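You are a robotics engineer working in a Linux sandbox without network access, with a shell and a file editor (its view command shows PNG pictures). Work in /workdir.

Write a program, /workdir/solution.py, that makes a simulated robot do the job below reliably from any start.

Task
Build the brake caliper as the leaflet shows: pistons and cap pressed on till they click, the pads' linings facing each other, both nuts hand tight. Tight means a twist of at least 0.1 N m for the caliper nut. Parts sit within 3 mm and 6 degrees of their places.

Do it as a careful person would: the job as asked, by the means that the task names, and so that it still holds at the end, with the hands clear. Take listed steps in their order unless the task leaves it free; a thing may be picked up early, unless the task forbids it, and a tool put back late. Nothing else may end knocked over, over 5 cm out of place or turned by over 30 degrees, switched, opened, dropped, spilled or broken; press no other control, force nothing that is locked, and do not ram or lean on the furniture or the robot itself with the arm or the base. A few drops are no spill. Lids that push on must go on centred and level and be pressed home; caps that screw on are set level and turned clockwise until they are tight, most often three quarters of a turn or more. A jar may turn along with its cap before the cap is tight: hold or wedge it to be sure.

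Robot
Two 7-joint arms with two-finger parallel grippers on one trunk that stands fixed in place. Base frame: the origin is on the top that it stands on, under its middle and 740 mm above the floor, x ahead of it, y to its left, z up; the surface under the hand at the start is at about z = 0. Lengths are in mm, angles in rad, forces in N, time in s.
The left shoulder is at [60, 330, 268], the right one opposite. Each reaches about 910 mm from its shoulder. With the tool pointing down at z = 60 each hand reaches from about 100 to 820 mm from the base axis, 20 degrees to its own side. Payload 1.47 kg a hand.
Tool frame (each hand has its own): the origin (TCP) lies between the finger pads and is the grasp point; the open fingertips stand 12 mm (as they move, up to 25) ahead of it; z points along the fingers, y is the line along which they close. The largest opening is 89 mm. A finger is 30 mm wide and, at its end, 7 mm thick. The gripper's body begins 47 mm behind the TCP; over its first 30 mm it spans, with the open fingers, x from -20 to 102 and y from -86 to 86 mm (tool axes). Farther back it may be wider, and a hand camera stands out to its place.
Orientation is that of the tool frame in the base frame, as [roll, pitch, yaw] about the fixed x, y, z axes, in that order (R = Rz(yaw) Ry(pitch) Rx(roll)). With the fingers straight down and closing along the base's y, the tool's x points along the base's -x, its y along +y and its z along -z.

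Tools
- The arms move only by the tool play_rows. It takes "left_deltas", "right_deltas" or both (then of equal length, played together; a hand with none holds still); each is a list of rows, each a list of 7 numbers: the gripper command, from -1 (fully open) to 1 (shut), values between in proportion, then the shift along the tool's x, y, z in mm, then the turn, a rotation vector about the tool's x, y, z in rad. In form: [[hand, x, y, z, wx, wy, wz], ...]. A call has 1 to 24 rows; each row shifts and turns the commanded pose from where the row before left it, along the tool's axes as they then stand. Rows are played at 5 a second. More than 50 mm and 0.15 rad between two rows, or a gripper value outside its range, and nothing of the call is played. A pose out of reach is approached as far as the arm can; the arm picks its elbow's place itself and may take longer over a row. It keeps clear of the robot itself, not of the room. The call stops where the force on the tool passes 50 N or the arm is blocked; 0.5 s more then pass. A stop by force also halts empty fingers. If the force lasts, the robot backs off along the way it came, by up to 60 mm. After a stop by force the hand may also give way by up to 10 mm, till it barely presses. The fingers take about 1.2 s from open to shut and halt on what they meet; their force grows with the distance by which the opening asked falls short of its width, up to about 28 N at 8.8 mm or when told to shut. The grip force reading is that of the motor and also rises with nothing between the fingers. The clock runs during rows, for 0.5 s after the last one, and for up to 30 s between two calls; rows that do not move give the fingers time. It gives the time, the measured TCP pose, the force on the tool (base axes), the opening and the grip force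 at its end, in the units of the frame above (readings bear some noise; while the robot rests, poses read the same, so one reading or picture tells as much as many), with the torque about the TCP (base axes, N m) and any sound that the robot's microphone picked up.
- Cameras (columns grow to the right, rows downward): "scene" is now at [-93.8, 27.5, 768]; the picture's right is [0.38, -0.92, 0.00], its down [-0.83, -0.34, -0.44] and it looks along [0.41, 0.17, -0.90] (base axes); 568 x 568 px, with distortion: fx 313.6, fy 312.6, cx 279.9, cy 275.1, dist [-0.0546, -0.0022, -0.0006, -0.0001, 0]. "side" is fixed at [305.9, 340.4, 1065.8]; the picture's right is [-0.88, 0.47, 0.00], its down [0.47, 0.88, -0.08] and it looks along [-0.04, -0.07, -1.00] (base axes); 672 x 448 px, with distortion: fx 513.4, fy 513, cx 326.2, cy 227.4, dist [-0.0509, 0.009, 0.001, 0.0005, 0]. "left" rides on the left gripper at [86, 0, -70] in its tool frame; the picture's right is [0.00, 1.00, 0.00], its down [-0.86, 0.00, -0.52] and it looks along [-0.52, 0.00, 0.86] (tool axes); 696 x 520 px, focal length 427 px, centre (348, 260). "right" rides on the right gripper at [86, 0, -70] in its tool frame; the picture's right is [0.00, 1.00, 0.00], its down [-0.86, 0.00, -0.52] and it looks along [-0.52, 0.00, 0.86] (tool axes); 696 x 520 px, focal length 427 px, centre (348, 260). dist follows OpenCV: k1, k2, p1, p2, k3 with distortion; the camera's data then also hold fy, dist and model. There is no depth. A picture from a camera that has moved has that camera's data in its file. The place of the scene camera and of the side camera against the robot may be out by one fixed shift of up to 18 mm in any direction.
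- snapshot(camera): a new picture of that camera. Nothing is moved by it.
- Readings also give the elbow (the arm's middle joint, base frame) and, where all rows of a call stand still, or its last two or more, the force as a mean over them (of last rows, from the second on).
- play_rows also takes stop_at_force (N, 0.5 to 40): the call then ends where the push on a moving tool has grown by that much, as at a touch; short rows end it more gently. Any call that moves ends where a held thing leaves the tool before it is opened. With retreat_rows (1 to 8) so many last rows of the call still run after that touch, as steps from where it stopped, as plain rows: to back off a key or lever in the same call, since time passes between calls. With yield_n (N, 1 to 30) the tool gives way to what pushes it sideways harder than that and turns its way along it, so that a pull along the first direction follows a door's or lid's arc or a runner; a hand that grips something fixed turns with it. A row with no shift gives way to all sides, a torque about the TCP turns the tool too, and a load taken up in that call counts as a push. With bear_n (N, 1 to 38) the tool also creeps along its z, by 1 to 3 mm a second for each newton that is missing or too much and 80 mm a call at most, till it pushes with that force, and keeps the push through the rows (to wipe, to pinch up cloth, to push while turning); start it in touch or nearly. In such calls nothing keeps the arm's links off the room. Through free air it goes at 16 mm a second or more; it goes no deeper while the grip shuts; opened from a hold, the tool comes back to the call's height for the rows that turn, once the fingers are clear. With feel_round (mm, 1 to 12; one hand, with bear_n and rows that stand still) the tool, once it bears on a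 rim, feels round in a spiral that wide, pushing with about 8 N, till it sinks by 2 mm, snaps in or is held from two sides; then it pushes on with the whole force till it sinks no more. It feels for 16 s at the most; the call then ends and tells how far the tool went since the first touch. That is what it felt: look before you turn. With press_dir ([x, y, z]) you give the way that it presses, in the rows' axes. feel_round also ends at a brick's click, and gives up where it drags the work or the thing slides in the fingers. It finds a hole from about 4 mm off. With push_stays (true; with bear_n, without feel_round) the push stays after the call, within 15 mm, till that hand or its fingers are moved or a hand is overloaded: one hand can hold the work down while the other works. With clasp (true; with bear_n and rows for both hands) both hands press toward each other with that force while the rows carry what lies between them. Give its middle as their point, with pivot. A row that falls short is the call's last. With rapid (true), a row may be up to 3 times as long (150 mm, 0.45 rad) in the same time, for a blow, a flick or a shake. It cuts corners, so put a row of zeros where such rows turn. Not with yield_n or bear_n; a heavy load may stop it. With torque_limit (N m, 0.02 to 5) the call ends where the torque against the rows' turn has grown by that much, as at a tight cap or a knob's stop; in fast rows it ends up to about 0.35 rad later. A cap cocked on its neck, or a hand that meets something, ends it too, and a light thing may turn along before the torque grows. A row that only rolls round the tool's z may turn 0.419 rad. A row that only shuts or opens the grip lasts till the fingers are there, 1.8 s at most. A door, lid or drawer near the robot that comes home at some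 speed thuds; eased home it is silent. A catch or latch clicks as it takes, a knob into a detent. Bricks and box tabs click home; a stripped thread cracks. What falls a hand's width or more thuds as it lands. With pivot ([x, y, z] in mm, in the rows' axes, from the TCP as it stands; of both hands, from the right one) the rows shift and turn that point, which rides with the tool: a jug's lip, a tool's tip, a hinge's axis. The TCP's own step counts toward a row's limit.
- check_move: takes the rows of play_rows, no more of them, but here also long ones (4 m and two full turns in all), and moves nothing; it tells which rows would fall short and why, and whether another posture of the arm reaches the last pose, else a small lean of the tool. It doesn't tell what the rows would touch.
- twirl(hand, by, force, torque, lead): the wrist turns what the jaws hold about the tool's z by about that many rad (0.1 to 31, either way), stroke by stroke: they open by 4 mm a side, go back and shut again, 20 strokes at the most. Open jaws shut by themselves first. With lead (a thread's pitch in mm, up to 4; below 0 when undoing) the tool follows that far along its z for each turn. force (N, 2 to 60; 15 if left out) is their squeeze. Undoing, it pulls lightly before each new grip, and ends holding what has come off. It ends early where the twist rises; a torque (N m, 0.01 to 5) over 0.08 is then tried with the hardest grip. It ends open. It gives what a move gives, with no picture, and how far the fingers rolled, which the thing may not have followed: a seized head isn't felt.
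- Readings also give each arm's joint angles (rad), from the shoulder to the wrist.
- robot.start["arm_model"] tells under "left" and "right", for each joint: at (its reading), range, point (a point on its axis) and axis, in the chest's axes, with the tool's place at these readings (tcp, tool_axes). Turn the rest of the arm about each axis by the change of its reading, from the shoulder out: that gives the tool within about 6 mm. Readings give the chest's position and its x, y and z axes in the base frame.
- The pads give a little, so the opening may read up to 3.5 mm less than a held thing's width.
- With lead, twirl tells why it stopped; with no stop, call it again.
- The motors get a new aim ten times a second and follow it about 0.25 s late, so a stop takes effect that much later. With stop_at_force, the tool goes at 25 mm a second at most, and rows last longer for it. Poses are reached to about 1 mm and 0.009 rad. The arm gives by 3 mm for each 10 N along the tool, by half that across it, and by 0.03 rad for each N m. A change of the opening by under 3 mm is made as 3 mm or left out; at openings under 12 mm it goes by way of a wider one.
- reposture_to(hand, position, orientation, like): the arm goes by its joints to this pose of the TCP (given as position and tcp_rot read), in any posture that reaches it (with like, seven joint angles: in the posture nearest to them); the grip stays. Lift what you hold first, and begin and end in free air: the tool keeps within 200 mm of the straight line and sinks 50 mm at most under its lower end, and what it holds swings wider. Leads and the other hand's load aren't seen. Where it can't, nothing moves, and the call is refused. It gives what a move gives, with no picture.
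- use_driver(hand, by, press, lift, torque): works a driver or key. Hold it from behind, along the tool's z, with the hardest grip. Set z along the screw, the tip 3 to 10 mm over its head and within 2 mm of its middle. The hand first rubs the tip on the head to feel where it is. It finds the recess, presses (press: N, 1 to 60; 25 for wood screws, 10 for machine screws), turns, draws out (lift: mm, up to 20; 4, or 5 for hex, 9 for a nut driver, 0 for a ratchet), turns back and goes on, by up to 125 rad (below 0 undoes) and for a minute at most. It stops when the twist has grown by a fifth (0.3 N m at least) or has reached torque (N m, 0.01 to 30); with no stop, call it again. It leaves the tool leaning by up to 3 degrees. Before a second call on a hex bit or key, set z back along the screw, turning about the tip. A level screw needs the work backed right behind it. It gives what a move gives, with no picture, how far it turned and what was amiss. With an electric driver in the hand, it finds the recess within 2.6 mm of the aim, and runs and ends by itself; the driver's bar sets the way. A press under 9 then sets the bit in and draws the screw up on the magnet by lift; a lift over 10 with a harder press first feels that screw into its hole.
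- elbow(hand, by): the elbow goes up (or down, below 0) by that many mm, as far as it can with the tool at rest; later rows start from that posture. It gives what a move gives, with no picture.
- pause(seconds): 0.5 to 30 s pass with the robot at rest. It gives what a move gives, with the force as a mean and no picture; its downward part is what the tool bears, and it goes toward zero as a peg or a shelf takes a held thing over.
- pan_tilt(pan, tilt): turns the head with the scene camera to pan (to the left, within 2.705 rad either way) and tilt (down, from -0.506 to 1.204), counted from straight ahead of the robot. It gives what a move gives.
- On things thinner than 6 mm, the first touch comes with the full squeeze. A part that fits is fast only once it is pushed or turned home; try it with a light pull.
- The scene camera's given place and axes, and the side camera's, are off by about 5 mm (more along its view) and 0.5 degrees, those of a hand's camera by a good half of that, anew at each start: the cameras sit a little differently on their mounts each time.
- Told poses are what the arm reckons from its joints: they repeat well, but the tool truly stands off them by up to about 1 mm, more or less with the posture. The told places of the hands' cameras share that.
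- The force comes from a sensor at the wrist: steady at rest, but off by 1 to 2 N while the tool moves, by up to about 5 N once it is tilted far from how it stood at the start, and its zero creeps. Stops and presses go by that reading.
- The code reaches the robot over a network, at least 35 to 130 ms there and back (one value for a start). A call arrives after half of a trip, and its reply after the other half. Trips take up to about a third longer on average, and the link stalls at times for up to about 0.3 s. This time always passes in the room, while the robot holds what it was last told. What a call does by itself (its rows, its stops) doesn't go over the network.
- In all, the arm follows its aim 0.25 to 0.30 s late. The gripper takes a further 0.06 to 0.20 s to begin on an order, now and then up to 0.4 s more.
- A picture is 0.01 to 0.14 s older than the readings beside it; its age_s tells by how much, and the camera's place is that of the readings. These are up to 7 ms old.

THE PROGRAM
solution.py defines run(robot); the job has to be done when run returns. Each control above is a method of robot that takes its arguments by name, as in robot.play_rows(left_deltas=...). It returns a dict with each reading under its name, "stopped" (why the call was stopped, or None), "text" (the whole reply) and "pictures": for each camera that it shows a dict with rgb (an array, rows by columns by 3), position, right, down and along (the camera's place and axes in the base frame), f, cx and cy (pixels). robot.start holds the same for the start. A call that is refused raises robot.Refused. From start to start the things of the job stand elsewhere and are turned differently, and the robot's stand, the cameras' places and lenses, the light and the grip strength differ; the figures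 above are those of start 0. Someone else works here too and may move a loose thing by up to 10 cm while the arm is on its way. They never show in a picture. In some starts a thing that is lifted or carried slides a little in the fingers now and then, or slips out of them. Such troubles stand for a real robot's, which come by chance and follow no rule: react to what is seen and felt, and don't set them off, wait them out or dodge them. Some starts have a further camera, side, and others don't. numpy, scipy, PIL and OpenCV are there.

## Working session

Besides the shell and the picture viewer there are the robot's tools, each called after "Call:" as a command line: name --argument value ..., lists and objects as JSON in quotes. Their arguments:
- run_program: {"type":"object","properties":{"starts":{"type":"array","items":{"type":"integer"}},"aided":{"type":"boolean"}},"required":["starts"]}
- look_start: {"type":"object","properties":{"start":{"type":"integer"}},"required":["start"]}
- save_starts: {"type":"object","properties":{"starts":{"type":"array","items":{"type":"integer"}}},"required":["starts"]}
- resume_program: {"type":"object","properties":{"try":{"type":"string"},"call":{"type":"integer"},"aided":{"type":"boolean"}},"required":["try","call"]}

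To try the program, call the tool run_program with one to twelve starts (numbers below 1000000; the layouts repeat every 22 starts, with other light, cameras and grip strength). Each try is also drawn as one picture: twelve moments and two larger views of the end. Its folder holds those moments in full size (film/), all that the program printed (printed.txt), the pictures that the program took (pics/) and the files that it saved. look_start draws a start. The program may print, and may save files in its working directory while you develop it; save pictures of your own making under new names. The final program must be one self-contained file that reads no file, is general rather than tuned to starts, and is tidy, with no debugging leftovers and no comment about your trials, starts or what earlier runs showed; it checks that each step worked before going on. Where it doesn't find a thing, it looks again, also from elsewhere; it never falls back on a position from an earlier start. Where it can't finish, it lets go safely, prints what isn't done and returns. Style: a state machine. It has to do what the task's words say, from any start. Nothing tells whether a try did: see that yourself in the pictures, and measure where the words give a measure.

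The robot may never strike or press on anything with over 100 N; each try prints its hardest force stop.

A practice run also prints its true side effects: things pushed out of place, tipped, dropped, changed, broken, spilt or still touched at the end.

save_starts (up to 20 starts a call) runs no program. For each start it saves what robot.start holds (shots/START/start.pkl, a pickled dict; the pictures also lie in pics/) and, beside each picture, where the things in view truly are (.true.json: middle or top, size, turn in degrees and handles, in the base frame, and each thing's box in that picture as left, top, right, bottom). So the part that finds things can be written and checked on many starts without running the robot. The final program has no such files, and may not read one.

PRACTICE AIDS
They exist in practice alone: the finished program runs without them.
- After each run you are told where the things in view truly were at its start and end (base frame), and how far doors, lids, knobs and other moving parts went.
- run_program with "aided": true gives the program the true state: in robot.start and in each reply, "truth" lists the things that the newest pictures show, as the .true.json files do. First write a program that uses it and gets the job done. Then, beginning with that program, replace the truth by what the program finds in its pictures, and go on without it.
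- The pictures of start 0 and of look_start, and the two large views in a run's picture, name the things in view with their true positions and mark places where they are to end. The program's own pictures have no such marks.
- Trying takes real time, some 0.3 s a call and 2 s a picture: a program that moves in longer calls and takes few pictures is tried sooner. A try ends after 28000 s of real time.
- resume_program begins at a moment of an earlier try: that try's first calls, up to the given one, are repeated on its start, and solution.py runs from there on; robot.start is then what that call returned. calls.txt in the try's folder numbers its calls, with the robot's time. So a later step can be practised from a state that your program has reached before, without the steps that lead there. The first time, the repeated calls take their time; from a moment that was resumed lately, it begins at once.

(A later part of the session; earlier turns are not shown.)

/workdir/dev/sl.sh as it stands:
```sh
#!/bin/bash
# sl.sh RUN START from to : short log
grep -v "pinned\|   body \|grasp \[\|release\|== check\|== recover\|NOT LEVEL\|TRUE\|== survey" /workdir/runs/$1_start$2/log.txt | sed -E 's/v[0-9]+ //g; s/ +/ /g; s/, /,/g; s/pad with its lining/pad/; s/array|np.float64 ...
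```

```bash
cd /workdir; cat dev/src/j_plan*; ls runs/052_start453; grep -n -i -B6 -A6 "force on\|stopped.*force\|50 N" runs/052_start453/trace.txt | cut -c1-260 | head -80
```

```text
# --------------------------------------------------------------------------- choosing views, grasps and places

@dataclass
class Grip:
    """Where the jaws take a part, and how far behind their tips that point lies.

    `faces` are the turns about its z at which it offers that width, `twins` those that leave it looking the same.
    Where room is short the jaws may take it `spare` mm higher up, or `sideways` mm off their middle.
    A `roll` (a rotation vector) turns them away from its z. In a `rough` grip it may shift.
    """

    point: tuple
    width: float
    inset: float
    faces: range
    twins: range
    spare: float = 0.0
    sideways: float = 11.0
    squeezed_to: float = 0.0
    roll: tuple = (0, 0, 0)
    rough: bool = False


ANY_TURN, HALF_TURN, NO_TURN = range(0, 360, 15), range(0, 360, 180), range(1)
GRIPS = {PISTON: Grip((0, 0, 16), 32, 6, ANY_TURN, ANY_TURN, spare=3),
         PIN: Grip((0, 0, 38), 6.8, 8, ANY_TURN, ANY_TURN),
         LOWER_PAD: Grip((0, -7.4, 2), 37, 2, HALF_TURN, NO_TURN, sideways=0),
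         UPPER_PAD: Grip((0, -7.4, 7), 37, 5.5, HALF_TURN, NO_TURN, sideways=0),
         HALF: Grip((0, 0, 12), 56, 8, HALF_TURN, HALF_TURN, spare=7, sideways=0),
         NUT: Grip((0, 0, 7), 13, 4.8, range(0, 360, 60), ANY_TURN),
         CAP: Grip((0, 0, 8), 12.2, 5, ANY_TURN, ANY_TURN, squeezed_to=9.0)}
# These grips serve to move a part that lies awkwardly, not to seat it.
PAD_MAKESHIFTS = [Grip((0, -7.4, 4.4), 37, 3.6, HALF_TURN, NO_TURN),
                  Grip((0, -7.4, 4.4), 76, 3.6, range(90, 360, 180), NO_TURN),
                  *(Grip((x, 0.2, 4.4), 52.2, 3.6, HALF_TURN, NO_TURN, rough=True) for x, _ in EARS)]
MAKESHIFTS = {LOWER_PAD: PAD_MAKESHIFTS, UPPER_PAD: PAD_MAKESHIFTS,
              PIN: [replace(GRIPS[PIN], point=(0, 0, z), inset=2.6) for z in (7, 22.5, 38)],
              HALF: [*(replace(GRIPS[HALF], point=(23 * side, 0, 11)) for side in SIDES),
                     *(replace(GRIPS[HALF], point=(46 * side, 0, 11), rough=True) for side in SIDES),
                     Grip((0, 0, 32), 5.5, 4, range(0, 360, 30), NO_TURN, sideways=0, rough=True),
                     *(Grip((26 * side, 0, 12), 24.5, 3, HALF_TURN, NO_TURN, sideways=0, roll=X * PI / 2) for side in SIDES)]}
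MEETING_POINT = (310, 0, 230)
LEANS = np.radians((0, 10, -10, 20, -20, 30, -30, 45, -45))


@dataclass
class Plan:
    """How a part is taken: `grasp` is its pose in the tool frame.

    If it cannot go straight to its seat, `layover` is where it is set down, or where the other hand takes it by `relay`.
    """

    arm: Arm
    posture: np.ndarray
    grip: Grip
    grasp: np.ndarray
    opening: float
    layover: np.ndarray = None
    relay: "Plan" = None
    returns: int = 0


def cost_of(option):
    return option[0]


def lean_of(tool):
    return angle_between(tool[:3, 2], -Z)


def descent(tool, height=HOVER):
    return [shift(z=height) @ tool, tool]


def thrust(tool):
    return [tool @ shift(z=-2 * HOVER), tool]


def viewpoint(target, bearing, distance, lean):
    """The tool pose at which the hand camera looks at the target from that distance."""
    return shift(*target) @ turn(Z * bearing) @ turn(Y * lean) @ DOWN @ shift(*-apply(NOMINAL_MOUNT, distance * Z))


def viewpoint_pair(arms, target, distance, variant=0):
    """An arm and two of its postures that show the target from different sides."""
    best = np.inf, None, None
    for farther, arm, lean in itertools.product((0, 50, 110), arms, (0.0, 0.3, 0.75)):
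        if best[0] < 2.5 + farther / 25 + 3 * lean:
            continue
        for bearing in np.arange(8) * PI / 4 + 0.3 * variant:
            first, second = (viewpoint(target, bearing + side * 0.6, distance + farther, lean) for side in SIDES)
            posture, cost = arm.posture_for([first])
            if cost < best[0]:
                following, more = arm.posture_for([second], start=posture)
                cost += more + farther / 25 + 3 * lean + 2 * np.cos(bearing - 2.4 * variant) * (variant > 0)
                best = min(best, (cost, arm, [posture, following]), key=cost_of)
    if best[1] is None:
        raise Setback("no way to look at it")
    return best[1:]


def holds(part, grip):
    """Tool poses at which the jaws would hold the part as it lies: (penalty, pose, grip) triples."""
    pose = part.pose @ shift(*grip.point) @ turn(grip.roll)
    axis, flat = pose[:3, 2], part.kind in FLAT_PARTS
    across, stances = unit(np.cross(axis, Z)), []
    if abs(axis[2]) > 0.6 or flat:
        stances += [(-axis * np.copysign(1, axis[2]), pose[:3, :3] @ turn(Z * angle)[:3, 1], raised)
                    for angle in np.radians(grip.faces) for raised in {0, grip.spare}]
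    if abs(axis[2]) < 0.95 and not flat:
        stances += [(-Z, across * side, 0) for side in SIDES]
    if abs(axis[2]) < 0.3 and part.kind in (NUT, CAP):
        stances += [(-Z, np.cross(across, Z) * side, raised) for side in SIDES for raised in (0, 7)]
    skews, offsets = ((0, 20, -20), (11, 7.5, -7.5, -11)) if part.kind is NUT else ((0,), (grip.sideways, -grip.sideways))
    for (down, closing, raised), lean, skew in itertools.product(stances, LEANS, skews):
        jaws = frame(np.c_[np.cross(closing, down), closing, down], pose[:3, 3] - raised * down)
        jaws = jaws @ turn(Z * np.radians(skew)) @ turn(Y * lean)
        low_corner = np.clip(-40 * jaws[2, 0], -grip.sideways, grip.sideways)
        for offset in {low_corner, *offsets}:
            penalty = raised + 15 * (offset != low_corner) + 2 * abs(skew) + grip.rough * (20 + abs(grip.point[0]))
            yield penalty, jaws @ shift(-offset, 0, grip.inset - finger_length(grip.width)), grip


def cornerwise(part, grip):
    """The grip made over for level jaws, which meet a tilted flat part at two of its edges."""
    across = turn(Z * np.radians(grip.faces[0]))[:3, 1]
    slope = np.arctan(part.pose[2, :3] @ across / part.pose[2, 2])
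    thickness = part.shape.layers[0].z1 - part.shape.layers[0].z0
    width, drop = turn(Z * -abs(slope))[:2, :2] @ (grip.width, thickness)
    return replace(grip, width=width, inset=abs(drop) / 2 + 4, spare=0, roll=slope * np.cross(Z, across), rough=True)


def endwise(part):
    """A grip on the two ends of a round part that lies on its side."""
    up, length = unit(part.pose[2, :3] * [1, 1, 0]), np.ptp(part.shape.corners[:, 2])
    inset = min(6, part.shape.corners[:, 0].max() - 0.8)
    return Grip(Z * length / 2, length, inset, HALF_TURN, NO_TURN, roll=rotvec(frame(np.c_[np.cross(Z, up), Z, up])), rough=True)


def all_holds(part):
    grips = [GRIPS[part.kind], *MAKESHIFTS.get(part.kind, ())]
    if part.kind in (PISTON, PIN) and abs(part.pose[2, 2]) < 0.2:
        grips.append(endwise(part))
    if part.kind in FLAT_PARTS and 0.7 < abs(part.pose[2, 2]) < 0.99:
        grips += [cornerwise(part, grip) for grip in grips if not grip.rough and not any(grip.roll)]
    return [hold for grip in grips for hold in holds(part, grip)]


def fouls(part, tool, gap):
    """Whether the open hand would land on the part on its way down."""
    balls = placed_balls(tool[None, :3, :3], tool[:3, 3] + np.outer((0, 8, 18, 30), Z), np.vstack(hand_balls(gap)))
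    return (part.distance(balls[..., :3]) - balls[..., 3]).min() < -1.5


def pinches_flange(part, grasp):
    x, y, z = np.abs(apply(grasp, part.shape.points)).T
    return part.kind is NUT and ((x < 14.6) & (y > 7.7) & (z < finger_length(GRIPS[NUT].width) - 1.3)).any()


def pickups(rig, part, options):
    """Those of the holds that an arm can take the part with: (cost, plan) pairs, the cheapest first."""
    found = []
    for penalty, hold, grip in options:
        for shallower, play in itertools.product((0, 0.3, 0.7, 1, 1.2) if part.kind is NUT else (0, 0.3, 0.7), (16, 8)):
            tool, opening = shift(z=shallower * grip.inset) @ hold, min(grip.width + play, WIDEST)
            if rig.room.admits(tool, (grip.width, opening), [part]) and not fouls(part, tool, opening):
                break
        else:
            continue
        may_wedge_out = abs(part.pose[2, 2]) < 0.6 and abs(part.pose[:3, 2] @ tool[:3, 1]) < 0.5
        for arm in rig.arms:
            posture, cost = arm.posture_for(descent(tool, rig.room.hover), opening + 1)
            if posture is not None:
                cost += 16 / play + (60 if may_wedge_out else 6) * shallower + penalty / 10
                found.append((cost, Plan(arm, posture, grip, inverse(tool) @ part.pose, opening)))
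    return sorted(found, key=cost_of)


def approach(arm, grasp, part, step, body, start=None):
    """How the arm best brings a part so held to its seat: the cost, the seat's twin, and the tool's way."""
    grip, best = GRIPS[part.kind], (np.inf, None, None)
    for angle in np.radians(grip.twins):
        seat = step.seat @ turn(Z * angle)
        tool = body.pose @ shift(z=step.let_go) @ seat @ inverse(grasp)
        way = descent(tool, step.entry - step.let_go + HOVER)
        if arm.room.admits(tool, (grip.width, grip.width + 10), [part]):
            outlook = abs(tool[:3, 0] @ body.pose[:3, 0]) * (part.kind is PIN)
            best = min(best, (arm.posture_for(way, grip.width + 10, start)[1] + outlook, seat, way), key=cost_of)
    return best


def direct_plan(rig, part, step, body):
    """A grasp with which one arm can take the part and also seat it; the more upright the hand, the better."""
    options, best = [], (np.inf, None)
    for penalty, tool, grip in holds(part, GRIPS[part.kind]):
        lean = 5 * round(np.degrees(lean_of(step.seat @ inverse(part.pose) @ tool)) / 5)
        if lean <= step.most_lean and not pinches_flange(part, inverse(tool) @ part.pose):
            options.append((penalty + lean, tool, grip))
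    for penalty, alike in itertools.groupby(sorted(options, key=cost_of), key=cost_of):
        if best[0] > 6 + penalty / 10:
            for cost, plan in pickups(rig, part, alike)[:8]:
                cost += approach(plan.arm, plan.grasp, part, step, body, plan.posture)[0]
                best = min(best, (cost, plan), key=cost_of)
    return best[1]


def upright_way(arms, point, gap, strokes):
    """An arm and its way down that puts the fingertips on the point, with room to roll by the first stroke that fits."""
    for stroke in strokes:
        options = []
        for arm, bearing in itertools.product(arms, np.arange(12) * PI / 6):
            tool = shift(*point) @ turn(Z * bearing) @ DOWN @ shift(z=-finger_length(gap))
            rolls = [tool @ turn(Z * stroke * share) for share in (0.25, 0.5, -0.25, -0.5) if stroke]
            options.append((arm.posture_for(descent(tool) + rolls, gap)[1], arm, descent(tool) + rolls))
        cost, arm, way = min(options, key=cost_of)
        if cost < np.inf:
            return arm, way
    raise Setback("neither hand can stand upright there")


def free_spots(room, part):
    """Level, empty places where the part could be set down, the handiest first."""
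    spots, size, heaps = [], part.shape.radius, [thing for thing in room.things if thing.kind.name == "cloth"]
    for place in itertools.product(range(180, 381, 20), range(-460, 500, 20)):
        ring = np.vstack([circle(radius, place, 16) for radius in (0.4 * size, size, size + 8, size + 16)])
        floors = {room.floor(NUT, point) for point in ring[-16::2]}
        if floors not in ({0}, {BOARD_TOP}) or any(heap.distance([*place, 5]) < size + 60 for heap in heaps):
            continue
        if room.clearance(np.c_[ring, np.tile((min(floors) + 5, 0), (len(ring), 1))], [part]) > 4.5:
            spots.append(np.array([*place, min(floors)]))
    spots.sort(key=lambda spot: norm(spot[:2] - (290, part.centre[1] / 3)))
    kept = []
    for spot in spots:
        if all(norm(spot - other) > 45 for other in [*kept, part.centre]):
            kept.append(spot)
    return kept[:12]


def places_for(plan, part, lying, spots):
    """Poses at the spots, tilted like `lying`, in which the arm can leave a part held by the plan, the handiest first."""
    arm, gaps, lying = plan.arm, (plan.grip.width, plan.opening), resting(part.shape, frame(lying[:3, :3]))
    for spot in spots:
        places = [shift(*spot) @ turn(Z * bearing) @ lying for bearing in np.arange(12) * PI / 6]
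        costs = [arm.posture_for(descent(tool), plan.opening, plan.posture)[1]
                 if arm.room.admits(tool, gaps, [part]) else np.inf for tool in places @ inverse(plan.grasp)]
        yield from (places[index] for index in np.argsort(costs) if costs[index] < np.inf)


def hands_clash(*plans):
    """Whether two hands would touch as they take the same part, or let it go."""
    swept = []
    for plan in plans:
        tool = inverse(plan.grasp)
        balls = np.vstack([*hand_balls(plan.grip.width), *hand_balls(plan.opening)])
        swept.append(placed_balls(tool[None, :3, :3], apply(tool, np.outer((2, -15, -30), Z)), balls).reshape(-1, 4))
    return gap_between(*swept) < 10


def handover_plan(rig, part):
    """A grasp of a flat part that lies the wrong way up, and how the other hand takes it over and lays it down aright."""
    if part.kind not in FLAT_PARTS or part.pose[2, 2] > 0.2:
        return None
    upright, spots = Thing(part.kind, np.eye(4)), free_spots(rig.room, part)
    square = [(tool, grip) for penalty, tool, grip in all_holds(upright) if penalty == 0 and lean_of(tool) < 0.01]
    firm = [hold for hold in all_holds(part) if not hold[2].rough]
    for (_, plan), (tool, grip) in itertools.product(pickups(rig, part, firm), square):
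        giver, taker = plan.arm, plan.arm.other
        relay, best = Plan(taker, None, grip, inverse(tool), min(grip.width + 16, WIDEST)), np.inf
        for roll in [] if hands_clash(plan, relay) else np.arange(8) * PI / 4:
            offer = shift(*MEETING_POINT) @ turn(X * np.sign(giver.shoulder[1]) * PI / 2) @ turn(Z * roll)
            posture, cost = taker.posture_for(thrust(offer @ plan.grasp @ tool), relay.opening)
            cost += giver.posture_for(thrust(offer)[::-1], plan.opening, plan.posture)[1]
            if cost < best:
                best, plan.layover, relay.posture = cost, offer @ plan.grasp, posture
        if best < np.inf:
            relay.layover = next(places_for(relay, part, upright.pose, spots), None)
        if relay.layover is not None:
            return replace(plan, relay=relay)
    return None


def turnabout_plan(rig, part, step, body):
    """A pin does not stay on its end, so it is laid down pointing a way that lets an arm take and seat it."""
    if part.kind is not PIN:
        return None
    spots = free_spots(rig.room, part)
    for _, plan in pickups(rig, part, all_holds(part))[:3]:
        for place in places_for(plan, part, part.pose, spots):
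            if direct_plan(rig, replace(part, pose=place), step, body):
                return replace(plan, layover=place)
    return None


def layover_plan(rig, part):
    """A grasp and a place where the part can be left more upright, a pin in a socket, or at least within better reach."""
    spots, options = free_spots(rig.room, part), []
    sockets = [apply(board.pose, (*socket, BOARD_TOP)) for board in rig.room.all(PAD_BOARD) for socket in SOCKETS]
    good_enough = max((angle_between(part.pose[:3, 2], Z) - 0.8) * (part.kind not in (*FLAT_PARTS, PIN)), 0.01)
    for cost, plan in pickups(rig, part, all_holds(part)):
        options.append((cost + 40, plan, part.pose))
        for pitch in [aligning(plan.grasp[:3, 2], -Z), *(turn(Y * angle) for angle in np.radians(range(-75, 76, 5)))]:
            lying = resting(part.shape, frame((DOWN @ pitch @ plan.grasp)[:3, :3]))
            left_over = angle_between(lying[:3, 2], Z)
            tool = shift(-300) @ lying @ inverse(plan.grasp)
            steady = left_over > 1.3 or not pinches_flange(part, plan.grasp)
            if left_over < good_enough and steady and rig.room.admits(tool, (plan.grip.width, plan.opening), [part]):
                options.append((cost + 15 * left_over + 2 * lean_of(tool), plan, lying))
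    for _, plan, lying in sorted(options, key=cost_of)[:60]:
        for place in places_for(plan, part, lying, sockets if part.kind is PIN and lying[2, 2] > 0.9 else spots):
            return replace(plan, layover=place)
    return None


def plan_for(rig, part, step, body):
    """The most direct way to take the part; where room is short the hand comes from higher up and goes closer to things."""
    for margin, hover in itertools.product(HAND_MARGINS, HOVERS):
        rig.room.hand_margin, rig.room.hover = margin, hover
        plan = direct_plan(rig, part, step, body)
        if not plan and part.kind is PIN and abs(part.pose[2, 2]) < 0.7:
            part.pose = spun(part.shape, part.pose, part.pose[:3, 0])  # It goes in either end first.
            plan = direct_plan(rig, part, step, body)
        plan = plan or handover_plan(rig, part) or turnabout_plan(rig, part, step, body) or layover_plan(rig, part)
        if plan:
            return plan
    return None
calls.txt
film
film.png
log.txt
picks.pkl
pics
printed.txt
solution.py
trace.txt
views00.pkl
views01.pkl
256-518.7 play_rows right {'stop_at_force': 4} [206.5, -19.1, 88.0] F [-0.3, -0.1, -0.7] M [-0.02, -0.01, -0.03] gap 31.6 27.5 stopped in row 8 (right hand): TOUCH  
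257-519.5 play_rows right {} [206.5, -19.0, 90.6] F [-0.3, 0.1, -0.3] M [-0.01, -0.01, -0.02] gap 31.6 27.6   
258-520.3 play_rows right {} [206.5, -19.0, 90.5] F [-0.5, 0.0, -0.7] M [0.01, -0.04, -0.01] gap 31.6 27.8   
259-521.9 play_rows right {'stop_at_force': 4} [206.4, -19.4, 85.3] F [-0.3, 0.1, -0.9] M [-0.03, -0.01, -0.02] gap 31.6 27.9   
260-522.9 pause right {'seconds': 0.5} [206.4, -19.4, 85.3] F [-0.3, 0.1, -0.7] M [-0.02, -0.02, -0.02] gap 31.6 28.1   
261-524.5 play_rows right {'stop_at_force': 4} [206.4, -19.5, 82.9] F [-0.5, -0.5, 0.8] M [0.03, 0.03, -0.02] gap 31.6 27.7   
262:525.2 play_rows right {} [205.8, -19.9, 83.2] F [-0.5, 0.0, 0.1] M [-0.02, -0.04, -0.02] gap 40.9 0.1 stopped in row 1 (right hand): the force on the tool passed its limit at 50 N (the readings are from after the stop)  
263-527.0 play_rows right {} [206.5, -19.0, 133.5] F [-0.6, 0.0, 0.0] M [0.0, -0.04, -0.01] gap 39.7 0.1   
264-528.9 play_rows right {} [206.5, -18.9, 133.4] F [-0.4, 0.0, 0.1] M [0.01, -0.02, -0.02] gap 0.0 22.7   
265-529.9 reposture_to right {} [217.4, -30.0, 123.6] F [-0.4, 0.1, -0.1] M [-0.01, -0.03, -0.02] gap 0.0 22.9   
266-530.8 reposture_to right {} [206.2, -17.5, 133.9] F [-0.3, 0.0, 0.1] M [0.0, -0.03, -0.02] gap 0.0 22.8   
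267-531.8 pause right {'seconds': 0.5} [206.4, -17.6, 133.8] F [-0.5, -0.1, 0.0] M [0.01, -0.06, -0.01] gap 0.0 23.0   
268-533.2 play_rows right {} [205.6, -17.9, 106.3] F [-0.4, 0.0, -0.1] M [0.0, -0.04, -0.01] gap 0.0 23.1   
```

```bash
cd /workdir; sed -n 215,275p runs/052_start453/trace.txt | cut -c1-200; dev/sl.sh 052 453 380 560; cat runs/052_start453/printed.txt | tail -20
```

```text
421.0 pause right {'seconds': 0.5} [335.1, -445.7, 359.7] F [-0.2, 0.2, -0.1] M [-0.03, -0.02, -0.01] gap 88.4 0.1   
443.3 reposture_to left {} [284.6, 88.4, 195.7] F [-0.1, 0.1, -0.5] M [-0.02, -0.02, 0.01] gap 88.7 0.0   
444.6 reposture_to left {} [209.1, -8.6, 178.5] F [0.2, -0.3, 0.2] M [0.03, 0.03, 0.01] gap 88.7 0.0   
445.7 pause right {'seconds': 0.5} [335.0, -445.7, 359.8] F [-0.3, 0.3, -0.2] M [-0.05, -0.03, -0.02] gap 88.4 0.0   
447.9 reposture_to left {} [237.1, -23.3, 178.2] F [0.0, 0.3, -0.3] M [-0.06, -0.01, 0.01] gap 88.7 0.0   
449.0 pause right {'seconds': 0.5} [335.1, -445.7, 359.7] F [-0.3, 0.3, -0.3] M [-0.04, -0.04, -0.01] gap 88.4 0.0   
453.3 reposture_to left {} [278.2, 57.8, 185.6] F [-0.2, -0.1, -0.1] M [0.0, -0.03, 0.01] gap 88.7 0.0   
455.2 reposture_to left {} [291.3, 135.6, 170.5] F [0.2, -0.1, -0.1] M [0.0, 0.02, 0.01] gap 88.7 0.1   
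457.1 reposture_to left {} [276.7, 203.9, 136.2] F [0.1, -0.1, 0.1] M [0.0, 0.0, 0.0] gap 88.7 0.0   
459.0 reposture_to left {} [235.1, 252.3, 92.1] F [-0.2, 0.2, 0.0] M [-0.05, -0.06, 0.01] gap 88.7 0.1   
460.0 pause right {'seconds': 0.5} [335.1, -445.7, 359.7] F [-0.2, 0.3, -0.2] M [-0.04, 0.0, -0.01] gap 88.4 0.1   
464.0 reposture_to left {} [230.7, 240.2, 93.9] F [-0.2, -0.1, -0.2] M [-0.01, -0.04, 0.0] gap 88.7 0.1   
467.8 reposture_to left {} [224.6, 231.7, 92.3] F [0.1, 0.2, -0.2] M [-0.03, 0.0, 0.02] gap 88.7 0.1   
468.8 pause right {'seconds': 0.5} [335.1, -445.7, 359.7] F [-0.3, 0.1, -0.1] M [-0.03, -0.03, -0.02] gap 88.4 0.0   
474.7 play_rows right {} [335.1, -445.7, 359.7] F [-0.3, 0.2, -0.1] M [-0.05, -0.04, -0.01] gap 48.4 0.2   
476.0 reposture_to left {} [294.7, 290.6, 121.4] F [0.1, 0.1, -0.7] M [-0.03, 0.02, 0.01] gap 88.7 0.1   
477.4 reposture_to left {} [332.1, 402.7, 150.5] F [0.3, -0.1, -0.5] M [-0.01, 0.04, 0.0] gap 88.7 0.0   
478.6 reposture_to left {} [302.7, 545.2, 179.2] F [0.1, 0.1, -0.3] M [-0.02, 0.01, 0.01] gap 88.7 0.1   
480.7 reposture_to left {} [191.0, 669.3, 204.1] F [-0.2, -0.2, -0.2] M [0.02, -0.03, 0.01] gap 88.7 0.1   
482.8 reposture_to left {} [10.0, 730.6, 226.2] F [0.0, -0.3, -0.1] M [0.05, -0.01, 0.0] gap 88.7 0.1   
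484.9 reposture_to left {} [-200.0, 689.5, 245.9] F [0.3, -0.1, -0.2] M [0.0, 0.04, 0.01] gap 88.7 0.1   
486.8 reposture_to right {} [412.1, -385.7, 338.1] F [-0.2, 0.1, 0.0] M [-0.02, -0.01, -0.02] gap 48.4 0.0   
487.9 reposture_to right {} [472.7, -283.3, 306.1] F [-0.3, 0.0, -0.1] M [0.01, 0.0, -0.03] gap 48.4 0.1   
489.0 reposture_to right {} [494.0, -148.1, 262.5] F [-0.5, 0.4, -0.1] M [-0.05, -0.03, -0.03] gap 48.4 0.0   
490.3 reposture_to right {} [461.1, 2.5, 210.0] F [-0.1, 0.2, 0.0] M [-0.04, 0.03, -0.03] gap 48.4 0.0   
492.2 reposture_to right {} [368.0, 141.8, 152.6] F [-0.4, 0.1, 0.1] M [-0.03, -0.01, -0.02] gap 48.4 0.1   
494.1 reposture_to right {} [219.8, 248.6, 96.2] F [-0.1, 0.1, 0.1] M [-0.02, -0.01, -0.01] gap 48.4 0.1   
495.1 pause right {'seconds': 0.5} [220.0, 248.6, 96.2] F [-0.3, 0.2, -0.2] M [-0.03, -0.04, -0.01] gap 48.4 0.2   
496.6 play_rows right {} [216.7, 248.8, 71.3] F [-0.4, 0.1, 0.0] M [-0.02, -0.04, -0.01] gap 48.4 0.0   
499.0 play_rows right {'stop_at_force': 5} [217.3, 249.3, 50.5] F [-0.5, 0.2, 0.0] M [-0.03, -0.07, -0.01] gap 48.4 0.0   
500.4 play_rows right {'stop_at_force': 4} [217.4, 249.3, 45.9] F [-0.5, 0.1, -0.2] M [-0.03, -0.06, -0.01] gap 48.4 0.1   
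501.8 play_rows right {} [217.3, 249.2, 46.2] F [-0.3, 0.0, 0.0] M [-0.05, -0.03, -0.02] gap 31.6 28.4   
503.4 play_rows right {} [217.3, 248.9, 97.5] F [-0.2, 0.4, -0.8] M [-0.05, -0.02, -0.02] gap 31.6 28.0   
506.6 reposture_to right {} [249.7, 166.7, 160.4] F [-0.4, 0.2, -0.7] M [-0.03, -0.03, -0.01] gap 31.6 28.1   
508.6 reposture_to right {} [272.0, 74.3, 209.4] F [-0.5, 0.1, -0.8] M [-0.03, -0.06, 0.0] gap 31.6 28.3   
509.6 reposture_to right {} [246.3, -40.1, 136.1] F [-0.1, -0.1, -0.7] M [-0.03, 0.01, -0.03] gap 31.6 27.8   
511.3 reposture_to right {} [208.1, -23.4, 140.9] F [-0.4, 0.0, -0.8] M [-0.02, -0.05, -0.02] gap 31.6 27.9   
512.4 pause right {'seconds': 0.5} [208.0, -23.4, 140.7] F [-0.3, 0.2, -0.7] M [-0.04, -0.04, -0.02] gap 31.6 27.7   
514.3 play_rows right {} [206.6, -19.0, 101.6] F [-0.4, 0.2, -0.8] M [-0.04, -0.03, -0.02] gap 31.6 27.2   
515.3 pause right {'seconds': 0.5} [206.5, -19.2, 101.7] F [-0.4, 0.2, -0.8] M [-0.03, -0.02, -0.02] gap 31.6 28.4   
516.5 play_rows right {} [206.6, -19.8, 93.7] F [-0.3, 0.1, -0.5] M [-0.03, -0.01, -0.02] gap 31.6 27.9   
518.7 play_rows right {'stop_at_force': 4} [206.5, -19.1, 88.0] F [-0.3, -0.1, -0.7] M [-0.02, -0.01, -0.03] gap 31.6 27.5 stopped in row 8 (right hand): TOUCH  
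519.5 play_rows right {} [206.5, -19.0, 90.6] F [-0.3, 0.1, -0.3] M [-0.01, -0.01, -0.02] gap 31.6 27.6   
520.3 play_rows right {} [206.5, -19.0, 90.5] F [-0.5, 0.0, -0.7] M [0.01, -0.04, -0.01] gap 31.6 27.8   
521.9 play_rows right {'stop_at_force': 4} [206.4, -19.4, 85.3] F [-0.3, 0.1, -0.9] M [-0.03, -0.01, -0.02] gap 31.6 27.9   
522.9 pause right {'seconds': 0.5} [206.4, -19.4, 85.3] F [-0.3, 0.1, -0.7] M [-0.02, -0.02, -0.02] gap 31.6 28.1   
524.5 play_rows right {'stop_at_force': 4} [206.4, -19.5, 82.9] F [-0.5, -0.5, 0.8] M [0.03, 0.03, -0.02] gap 31.6 27.7   
525.2 play_rows right {} [205.8, -19.9, 83.2] F [-0.5, 0.0, 0.1] M [-0.02, -0.04, -0.02] gap 40.9 0.1 stopped in row 1 (right hand): the force on the tool passed its limit at 50 N (the readings are fr
527.0 play_rows right {} [206.5, -19.0, 133.5] F [-0.6, 0.0, 0.0] M [0.0, -0.04, -0.01] gap 39.7 0.1   
528.9 play_rows right {} [206.5, -18.9, 133.4] F [-0.4, 0.0, 0.1] M [0.01, -0.02, -0.02] gap 0.0 22.7   
529.9 reposture_to right {} [217.4, -30.0, 123.6] F [-0.4, 0.1, -0.1] M [-0.01, -0.03, -0.02] gap 0.0 22.9   
530.8 reposture_to right {} [206.2, -17.5, 133.9] F [-0.3, 0.0, 0.1] M [0.0, -0.03, -0.02] gap 0.0 22.8   
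531.8 pause right {'seconds': 0.5} [206.4, -17.6, 133.8] F [-0.5, -0.1, 0.0] M [0.01, -0.06, -0.01] gap 0.0 23.0   
533.2 play_rows right {} [205.6, -17.9, 106.3] F [-0.4, 0.0, -0.1] M [0.0, -0.04, -0.01] gap 0.0 23.1   
537.2 play_rows right {'stop_at_force': 4} [205.9, -17.0, 85.8] F [-0.5, 0.0, 0.5] M [0.01, -0.04, -0.02] gap 0.0 21.9 stopped in row 17 (right hand): TOUCH  
539.0 play_rows right {'bear_n': 12} [206.2, -16.7, 85.5] F [-3.9, -3.4, 12.5] M [-0.08, 0.04, -0.02] gap 0.0 21.9   
539.8 play_rows right {'bear_n': 12} [206.1, -16.7, 85.5] F [-1.7, -3.1, 11.7] M [-0.12, 0.0, -0.03] gap 0.0 22.0   
541.6 play_rows right {'bear_n': 22} [206.1, -17.0, 84.2] F [-6.3, -8.1, 23.1] M [-0.22, 0.13, -0.04] gap 0.0 21.7   {'heard': 'snap'}
543.2 play_rows right {} [205.6, -18.1, 125.4] F [-0.2, -0.1, -0.1] M [0.0, -0.02, -0.02] gap 0.0 23.1   
545.2 reposture_to right {} [314.7, -87.6, 182.0] F [-0.2, -0.1, -0.3] M [0.01, -0.01, -0.02] gap 0.0 22.6   
546.9 reposture_to right {} [381.0, -200.2, 242.6] F [-0.2, 0.0, -0.1] M [-0.02, -0.02, -0.01] gap 0.0 21.9   
469 == inspect piston cpu3 [218.1 249.1 22.2 ] tilt 8.2 score 0.87
503 == pick piston cpu2 right [-5.7 -0. 34.8] lean 8.1 gap 31.6 28.0 q6 0.9 
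527 == insert piston cpu3 q6 0.91
543 == press piston cpu1 True
Setback: FORCED
Setback: FORCED
Setback: FORCED
The caliper is built.
```

```bash
cd /workdir; cat dev/src/b_shapes.py | sed -n 1,187p; ls runs/052_start453/pics | grep png | sed -n 1,200p | tr '\n' ' '; grep -n "52[0-9]\.[0-9]" runs/052_start453/calls.txt | cut -c1-150
```

```text
# --------------------------------------------------------------------------- what the things look like

SIDES = (1, -1)
BOARD_TOP, DECK, TOWER_TOP, STUD_TOP = 9.0, 56.0, 84.0, 120.0
BORES = [(18.5 * side, -6.0) for side in SIDES]
PIN_HOLES = [(26.0 * side, 20.5) for side in SIDES]
STUDS = [(57.0 * side, 0.0) for side in SIDES]
EARS = [(26.0 * side, 18.5) for side in SIDES]
CASTING = hull(rectangle(-40, 40, -28, 28), *[circle(16, stud) for stud in STUDS])


def body_shape():
    deck = hull(rectangle(-40, 40, -28, 28), rectangle(-42.5, 42.5, -26.7, 26.7))
    layers = [Layer(rectangle(-85, 85, -55, 55), 0, 13, edges="t"), Layer(CASTING, 27.5, DECK - 5, edges="b"),
              Layer(deck, DECK - 5, DECK, [circle(3.7, hole) for hole in PIN_HOLES], "t")]
    for side, stud in zip(SIDES, STUDS):
        tower = hull(circle(16, stud), [(42.5 * side, 26.7), (42.5 * side, -26.7)])
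        layers += [Layer(tower, DECK - 5, TOWER_TOP, edges="t"),
                   Layer(circle(3.8, stud), TOWER_TOP, STUD_TOP - 1, edges="s"),
                   Layer(circle(3.0, stud), STUD_TOP - 1, STUD_TOP, edges="t")]
    return Shape(layers, 2.0, [Layer(circle(17, bore), DECK, DECK, edges="t") for bore in BORES])


def half_layers(z):
    return [Layer(CASTING, z, z + 22, [circle(4.5, stud) for stud in STUDS], "tb"),
            *[Layer(circle(12.8, (23 * side, 0)), z + 22, z + 25.5, edges="t") for side in SIDES],
            Layer(circle(5.6, corners=12)[1::2], z + 22, z + 27, edges="t"), Layer(circle(2.6), z + 27, z + 36, edges="ts")]


def pad_shape(plate, lining):
    blocks = [Layer(rectangle(*sorted((1.05 * side, 35.4 * side)), -23.9, 8.7, 1.2), *lining, edges="tb") for side in SIDES]
    ears = [Layer(hull(circle(7.85, ear), circle(7.85, (ear[0], 8))), *plate, [circle(4.3, ear)], "tb") for ear in EARS]
    return Shape([Layer(rectangle(-38, 38, -25.9, 11.1, 4.2), *plate, edges="tb"), *blocks, *ears], 1.5)


BODY_SHAPE = body_shape()
HALF_SHAPE = Shape(half_layers(0))
CLOSED_BODY_SHAPE = Shape(BODY_SHAPE.layers + half_layers(TOWER_TOP))
LOWER_PAD_SHAPE, UPPER_PAD_SHAPE = pad_shape((0, 4), (4, 8.7)), pad_shape((5, 9), (0, 5))
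PISTON_SHAPE = Shape([Layer(circle(14.5), 0, 1.5, edges="b"), Layer(circle(16), 1.5, 10, edges="bs"),
                      Layer(circle(16), 10, 21.4, [circle(12.4)], "s"),
                      Layer(circle(15.6), 21.4, 22, [circle(12.4)], "t")], 1.5)
PISTON_MOUTH = Shape([Layer(circle(12.4), 21.9, 22, edges="t")], 1.5)
PISTON_STREAKS = Shape([Layer(circle(16, corners=36), 4, 18, edges="s")], 3.0, streaked=True)
PIN_SHAPE = Shape([Layer(circle(1.95), 0, 1.5, edges="b"), Layer(circle(3.4), 1.5, 43.5),
                   Layer(circle(1.95), 43.5, 45, edges="t")], 1.2)
NUT_SHAPE = Shape([Layer(circle(8.5), 0, 1.2, [circle(4.3)], "tb"),
                   Layer(circle(7.5, corners=6), 1.2, 12, [circle(4.3)], "ts")], 1.0)
CAP_SHAPE = Shape([Layer(circle(6), 0, 11.5), Layer(circle(5), 11.5, 13, edges="t")], 1.0)
CAP_MOUTH = Shape([Layer(circle(3.7), 0, 0.1, edges="b")], 1.0)
CAP_GROOVE = np.array([np.c_[circle(6), np.full(48, z)] for z in np.arange(8, 10.6, 0.5)])

SOCKETS = [(45, -50), (85, -50)]
PAD_BOARD_SHAPE = Shape([Layer(rectangle(-115, 115, -90, 90), 0, BOARD_TOP, edges="t"),
                         *[Layer(rectangle(x - 3, x + 3, 18, 62), 8, 16.5, edges="") for x in (-70, -40, 40, 70)],
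                         *[Layer(circle(20.5, (x, -50)), 8, 12, [circle(17, (x, -50))], "") for x in (-75, -12)],
                         *[Layer(circle(9, at), 8, 23, [circle(4, at)], "t") for at in SOCKETS]], 4.0)
PARTS_BOARD_SHAPE = Shape([Layer(rectangle(-95, 95, -90, 90), 0, BOARD_TOP, edges="t"),
                           *[Layer(rectangle(x - 4, x + 4, 15, 65), 8, 18, edges="t") for x in (-30, 30)],
                           *[Layer(circle(3.3, (x, -50)), 8, 16, edges="") for x in (-55, 0, 55)]], 4.0)
LEAFLET_SHAPE = Shape([Layer(hull([(75, 0), (73, 0), (-75, 262), (-77, 261)]), -210, 210),
                       Layer(hull([(70, 0), (-118, 0), (-76, 252)]), -205, 205, edges="")], 10.0)


def resting(shape, pose):
    """The pose shifted till the shape stands on the plane z = 0 with its centre over the origin."""
    return shift(*-apply(pose, shape.centre)[:2], -apply(pose, shape.corners)[:, 2].min()) @ pose


def rests(shape, tilt=0, headings=(0,), spins=(0,)):
    """Ways to lie on the table with the given tilt of the shape's z; the angles are in degrees."""
    return [resting(shape, turn(Z * a) @ turn(Y * b) @ turn(Z * c))
            for a, b, c in np.radians(list(itertools.product(headings, [tilt], spins)))]


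def tinted(lowest_hue, highest_hue, saturation):
    """A test for colours between red (hue 0) and yellow (hue 1)."""
    def test(colours, _):
        red, green, blue = np.moveaxis(colours, -1, 0)
        hue = (green - blue) / np.maximum(red - blue, 1)
        return (hue > lowest_hue) & (hue < highest_hue) & (red - blue > saturation * red + 3)
    return test


def black(colours, surroundings):
    return colours.max(-1) < 0.7 * np.percentile(surroundings.max(-1), 70)


def grey(colours, _):
    return ~ORANGE(colours, None)


def unlikeness(colours, surroundings):
    return np.percentile(norm(np.log(colours + 15)[:, None] - np.log(surroundings + 15)), 20, axis=1)


def standing_out(colours, surroundings):
    return (unlikeness(colours, surroundings) > 0.15) & ~ORANGE(colours, None)


def chrome(colours, surroundings):
    """Much of it mirrors its surroundings, but not all."""
    return np.minimum(1, 2.5 * np.mean((unlikeness(colours, surroundings) > 0.25) & ~ORANGE(colours, None)))


def brass(colours, surroundings):
    return standing_out(colours, surroundings) & tinted(0.4, 1.0, 0.3)(colours, None)


def any_colour(colours, _):
    return np.ones(len(colours), bool)


@dataclass(eq=False)
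class Kind:
    """A sort of thing. It mostly lies in the ways `upright` and `fallen`, after a drop also in the `tumbled` ones.

    `wobble` tells how far it may tilt from them.
    """

    name: str
    shape: Shape
    colour: callable
    wobble: float
    upright: list
    fallen: list = field(default_factory=list)
    tumbled: list = field(default_factory=list)


def tumbles(shape, *tilts):
    """Ways for a flat shape to lie upside down or to lean on something."""
    headings = range(0, 360, 10)
    return rests(shape, 180, headings) + [way for tilt in tilts for way in rests(shape, tilt, headings, (0, 90, 180, 270))]


RED, RUST = tinted(-0.4, 0.2, 0.2), tinted(0.14, 0.42, 0.4)
ORANGE, COPPER = tinted(0.12, 0.5, 0.6), tinted(0.1, 0.7, 0.42)
FINELY, COARSELY = range(0, 180, 5), range(0, 360, 20)
LEAFLET = Kind("leaflet", LEAFLET_SHAPE, any_colour, 0.001, rests(LEAFLET_SHAPE, 90, [90], [90]))
PAD_BOARD = Kind("pad board", PAD_BOARD_SHAPE, any_colour, 0.001, rests(PAD_BOARD_SHAPE, 0, FINELY))
PARTS_BOARD = Kind("parts board", PARTS_BOARD_SHAPE, any_colour, 0.001, rests(PARTS_BOARD_SHAPE, 0, FINELY))
BODY = Kind("caliper body", BODY_SHAPE, any_colour, 0.001, rests(BODY_SHAPE, 0, FINELY))
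CLOSED_BODY = replace(BODY, shape=CLOSED_BODY_SHAPE)
HALF = Kind("outer half", HALF_SHAPE, RED, 0.2, rests(HALF_SHAPE, 0, FINELY), [], tumbles(HALF_SHAPE, 35, 90, 155))
LOWER_PAD, UPPER_PAD = (Kind(f"pad with its lining {side}", shape, colour, 0.1, rests(shape, 0, range(0, 360, 6)), [],
                             tumbles(shape, 30, 65, 115, 150))
                        for side, shape, colour in (("up", LOWER_PAD_SHAPE, grey), ("down", UPPER_PAD_SHAPE, COPPER)))
PISTON = Kind("piston", PISTON_SHAPE, chrome, 0.05, rests(PISTON_SHAPE),
              rests(PISTON_SHAPE, 90, range(0, 360, 10)) + rests(PISTON_SHAPE, 180),
              [way for tilt in (25, 65, 115, 155) for way in rests(PISTON_SHAPE, tilt, COARSELY)])
PIN = Kind("pin", PIN_SHAPE, brass, 0.05, rests(PIN_SHAPE), rests(PIN_SHAPE, 90, FINELY),
           [way for tilt in (58, 72) for way in rests(PIN_SHAPE, tilt, range(0, 360, 5))])
NUT = Kind("nut", NUT_SHAPE, standing_out, 0.15, rests(NUT_SHAPE, 0, range(0, 60, 15)),
           rests(NUT_SHAPE, 37, COARSELY, (0, 30)) + rests(NUT_SHAPE, 98, COARSELY, (0, 30)),
           rests(NUT_SHAPE, 180, range(0, 60, 15)))
CAP = Kind("cap", CAP_SHAPE, black, 0.05, rests(CAP_SHAPE), rests(CAP_SHAPE, 90, COARSELY), rests(CAP_SHAPE, 180))
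FLAT_PARTS = (LOWER_PAD, UPPER_PAD, HALF)
# These parts have much the same outline either way up; a mark on their top (1) or bottom (-1) tells which it is.
MARKS = {PISTON: (PISTON_MOUTH, 1), CAP: (CAP_MOUTH, -1), HALF: (Shape(HALF_SHAPE.layers[-2:], 1.0), 1)}


@dataclass(eq=False)
class Thing:
    kind: Kind
    pose: np.ndarray
    score: float = 0.0

    @property
    def shape(self):
        return self.kind.shape

    @property
    def centre(self):
        return apply(self.pose, self.shape.centre)

    def distance(self, points):
        return self.shape.distance(apply(inverse(self.pose), points))

    def holds_place_of(self, other):
        """Whether the other thing's centre lies in this one or in its hollow."""
        core = np.ptp(self.shape.corners, axis=0).min() / 2 if self.kind in (PISTON, NUT) else 0
        return min(self.distance(other.centre), norm(self.centre - other.centre) - core) < 2

    def hides(self, points, eye):
        return self.shape.hides(*(apply(inverse(self.pose), p) for p in (points, eye)))
000_left.png 000_right.png 000_scene.png 000_side.png 013_scene.png 018_right.png 025_right.png 035_left.png 043_left.png 049_left.png 054_left.png 074_right.png 078_right.png 083_right.png 101_scene.png 107_right.png 111_right.png 123_left.png 127_left.png 132_left.png 135_left.png 140_left.png 143_left.png 159_right.png 170_right.png 173_right.png 183_right.png 211_left.png 216_left.png 234_right.png 238_right.png 243_right.png 259_scene.png 264_right.png 268_right.png 279_left.png 283_left.png 288_left.png 291_left.png 297_left.png 302_left.png 318_right.png 329_right.png 332_right.png 340_right.png 348_right.png 369_left.png 373_left.png 377_left.png 380_left.png 386_left.png 406_scene.png 411_right.png 415_right.png 426_left.png 431_left.png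 435_left.png 438_left.png 442_left.png 446_left.png 452_left.png 463_left.png 466_left.png 476_left.png 481_left.png 298:298 520.3 s play_rows
299:299 521.9 s play_rows
300:300 522.9 s pause
301:301 523.0 s snapshot
302:302 524.5 s play_rows
303:303 525.2 s play_rows
304:304 527.0 s play_rows
305:305 528.9 s play_rows
306:306 529.9 s reposture_to
```

```bash
cd /workdir; python3 - <<'E'
from PIL import Image
ims=[Image.open(f'runs/052_start453/pics/{n}_right.png') for n in (332,340)]
W=sum(i.width for i in ims); m=Image.new('RGB',(W,ims[0].height))
x=0
for i in ims: m.paste(i,(x,0)); x+=i.width
m.save('v/453a.png')
E
grep -n "grasp \[" runs/052_start453/log.txt | sed -n 1,12p | cut -c1-200; grep -l "passed its limit" runs/0{37,41,46,49,5*}*/trace.txt 2>/dev/null; sed -n 1,70p dev/src/e_kin.py
```

```text
39:263    grasp [-0.28 -0.01 -0.05 -0.02  0.6   0.06] 0.93 
41:266    grasp [-0.06 -0.03 -0.01  0.01 -0.22 -0.03] 0.89 
95:512    grasp [-1.02  0.01 -0.92 -0.24 -7.53  0.09] 0.91 SLID
97:515    grasp [ 0.11  0.06 -0.19 -0.19 -0.14  0.09] 0.89 
99:523    grasp [-0.42  0.03  0.3  -0.16 -0.18  0.2 ] 0.92 
142:712    grasp [-0.11  0.17 -0.18  0.3   0.01  0.23] 0.82 
144:714    grasp [-0.13  0.03  0.11 -0.06 -0.   -0.06] 0.78 
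runs/037_start408/trace.txt
runs/052_start453/trace.txt


# --------------------------------------------------------------------------- the arms' kinematics

WIDEST = 88.9
GIVE = 0.15  # mm that the tool gives sideways for each newton
UPPER_ARM, FOREARM, WRIST = np.array([52.5, 0, 293]), np.array([-77.5, 0, 342.5]), np.array([-76, 0, 247])
DOWN = turn(PI * Y)


def beads(*balls, step=1.0):
    """Fills a chain of balls (x, y, z, radius) with more of them, `step` radii apart."""
    balls = np.array(balls, float)
    chain = [balls[:1]]
    for a, b in zip(balls, balls[1:]):
        chain.append(np.linspace(a, b, int(np.ceil(norm(b[:3] - a[:3]) / (step * min(a[3], b[3])))) + 1)[1:])
    return np.vstack(chain)


LINK_BALLS = [
    beads((0, 0, -250, 47), (0, 0, -30, 48), (0, -15, 0, 48)),
    beads((0, 62, 0, 48), (0, 72, 90, 38), (0, 0, 175, 48), step=1.4),
    beads((-52.5, 0, -100, 46), (-48, 5, -45, 46), (0, 18, 0, 47), step=1.6),
    beads((0, -75, 0, 42), (-65, -70, 45, 40), (-77.5, 0, 100, 46), (-77.5, 0, 190, 44), step=1.2),
    beads((0, 0, -160, 42), (0, -60, -85, 27), (0, -62, 0, 34), step=1.8),
    beads((0, 0, 0, 36), (-76, 0, 8, 42), (-76, 0, 85, 42)),
]
HEAD_BALLS = np.vstack([beads((0, 0, 10, 46), (0, 0, 70, 46)), beads((45, 0, 105, 32), (-50, 10, 130, 45)),
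                        beads((-15, 0, 140, 32), (-140, 0, 700, 32), step=1.5), [(-130, 0, 800, 150)]])


def finger_length(gap):
    """How far the fingertips stand ahead of the TCP: they swing forward as they close."""
    return np.sqrt(55.0 ** 2 - (gap / 2 - 9.0) ** 2) - 29.7


def hand_balls(gap):
    """The hand as balls in the tool frame: the bulky ones, and the fine ones of the fingers."""
    half, tip = gap / 2, finger_length(gap)
    bulky = [(92, 0, -83, 23), (55, 0, -112, 14), (-42, 0, -103, 26)]
    fine = []
    for side in (1, -1):
        bulky += [(0, 24 * side, -79, 34), (0, 18 * side, -125, 39), (0, side * (44 + 0.75 * half), -45 - 0.55 * half, 14)]
        fine += [(x, side * (half + 3.4), tip - z, 3.4) for x in np.linspace(-12.6, 12.6, 7) for z in (3.4, 9, 16, 25, 36)]
        fine += [(x, side * (half + 10), tip - z, 5) for x in (-3.5, 3.5) for z in (14, 22, 31)]
        fine += [(0, side * (half + 12), tip - 43, 11), (0, side * (half + 26), tip - 59, 11)]
    return np.array(bulky, float), np.array(fine, float)


def finger_balls(gap):
    """A few coarse balls that cover the fingers."""
    return [(0, side * (gap / 2 + out), finger_length(gap) - back, 18) for side in SIDES for out, back in ((3, 11), (12, 38))]


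def about(axis, angles):
    """A stack of turns about y (1) or z (2)."""
    i, j = (axis + 1) % 3, (axis + 2) % 3
    turns = np.zeros((len(angles), 3, 3))
    turns[:, axis, axis] = 1
    turns[:, i, i] = turns[:, j, j] = np.cos(angles)
    turns[:, j, i] = np.sin(angles)
    turns[:, i, j] = -turns[:, j, i]
    return turns


def placed_balls(rotations, origins, balls):
    centres = balls[:, :3] @ rotations.transpose(0, 2, 1) + origins[:, None]
    return np.concatenate([centres, np.broadcast_to(balls[:, 3:], centres.shape[:2] + (1,))], 2)
```

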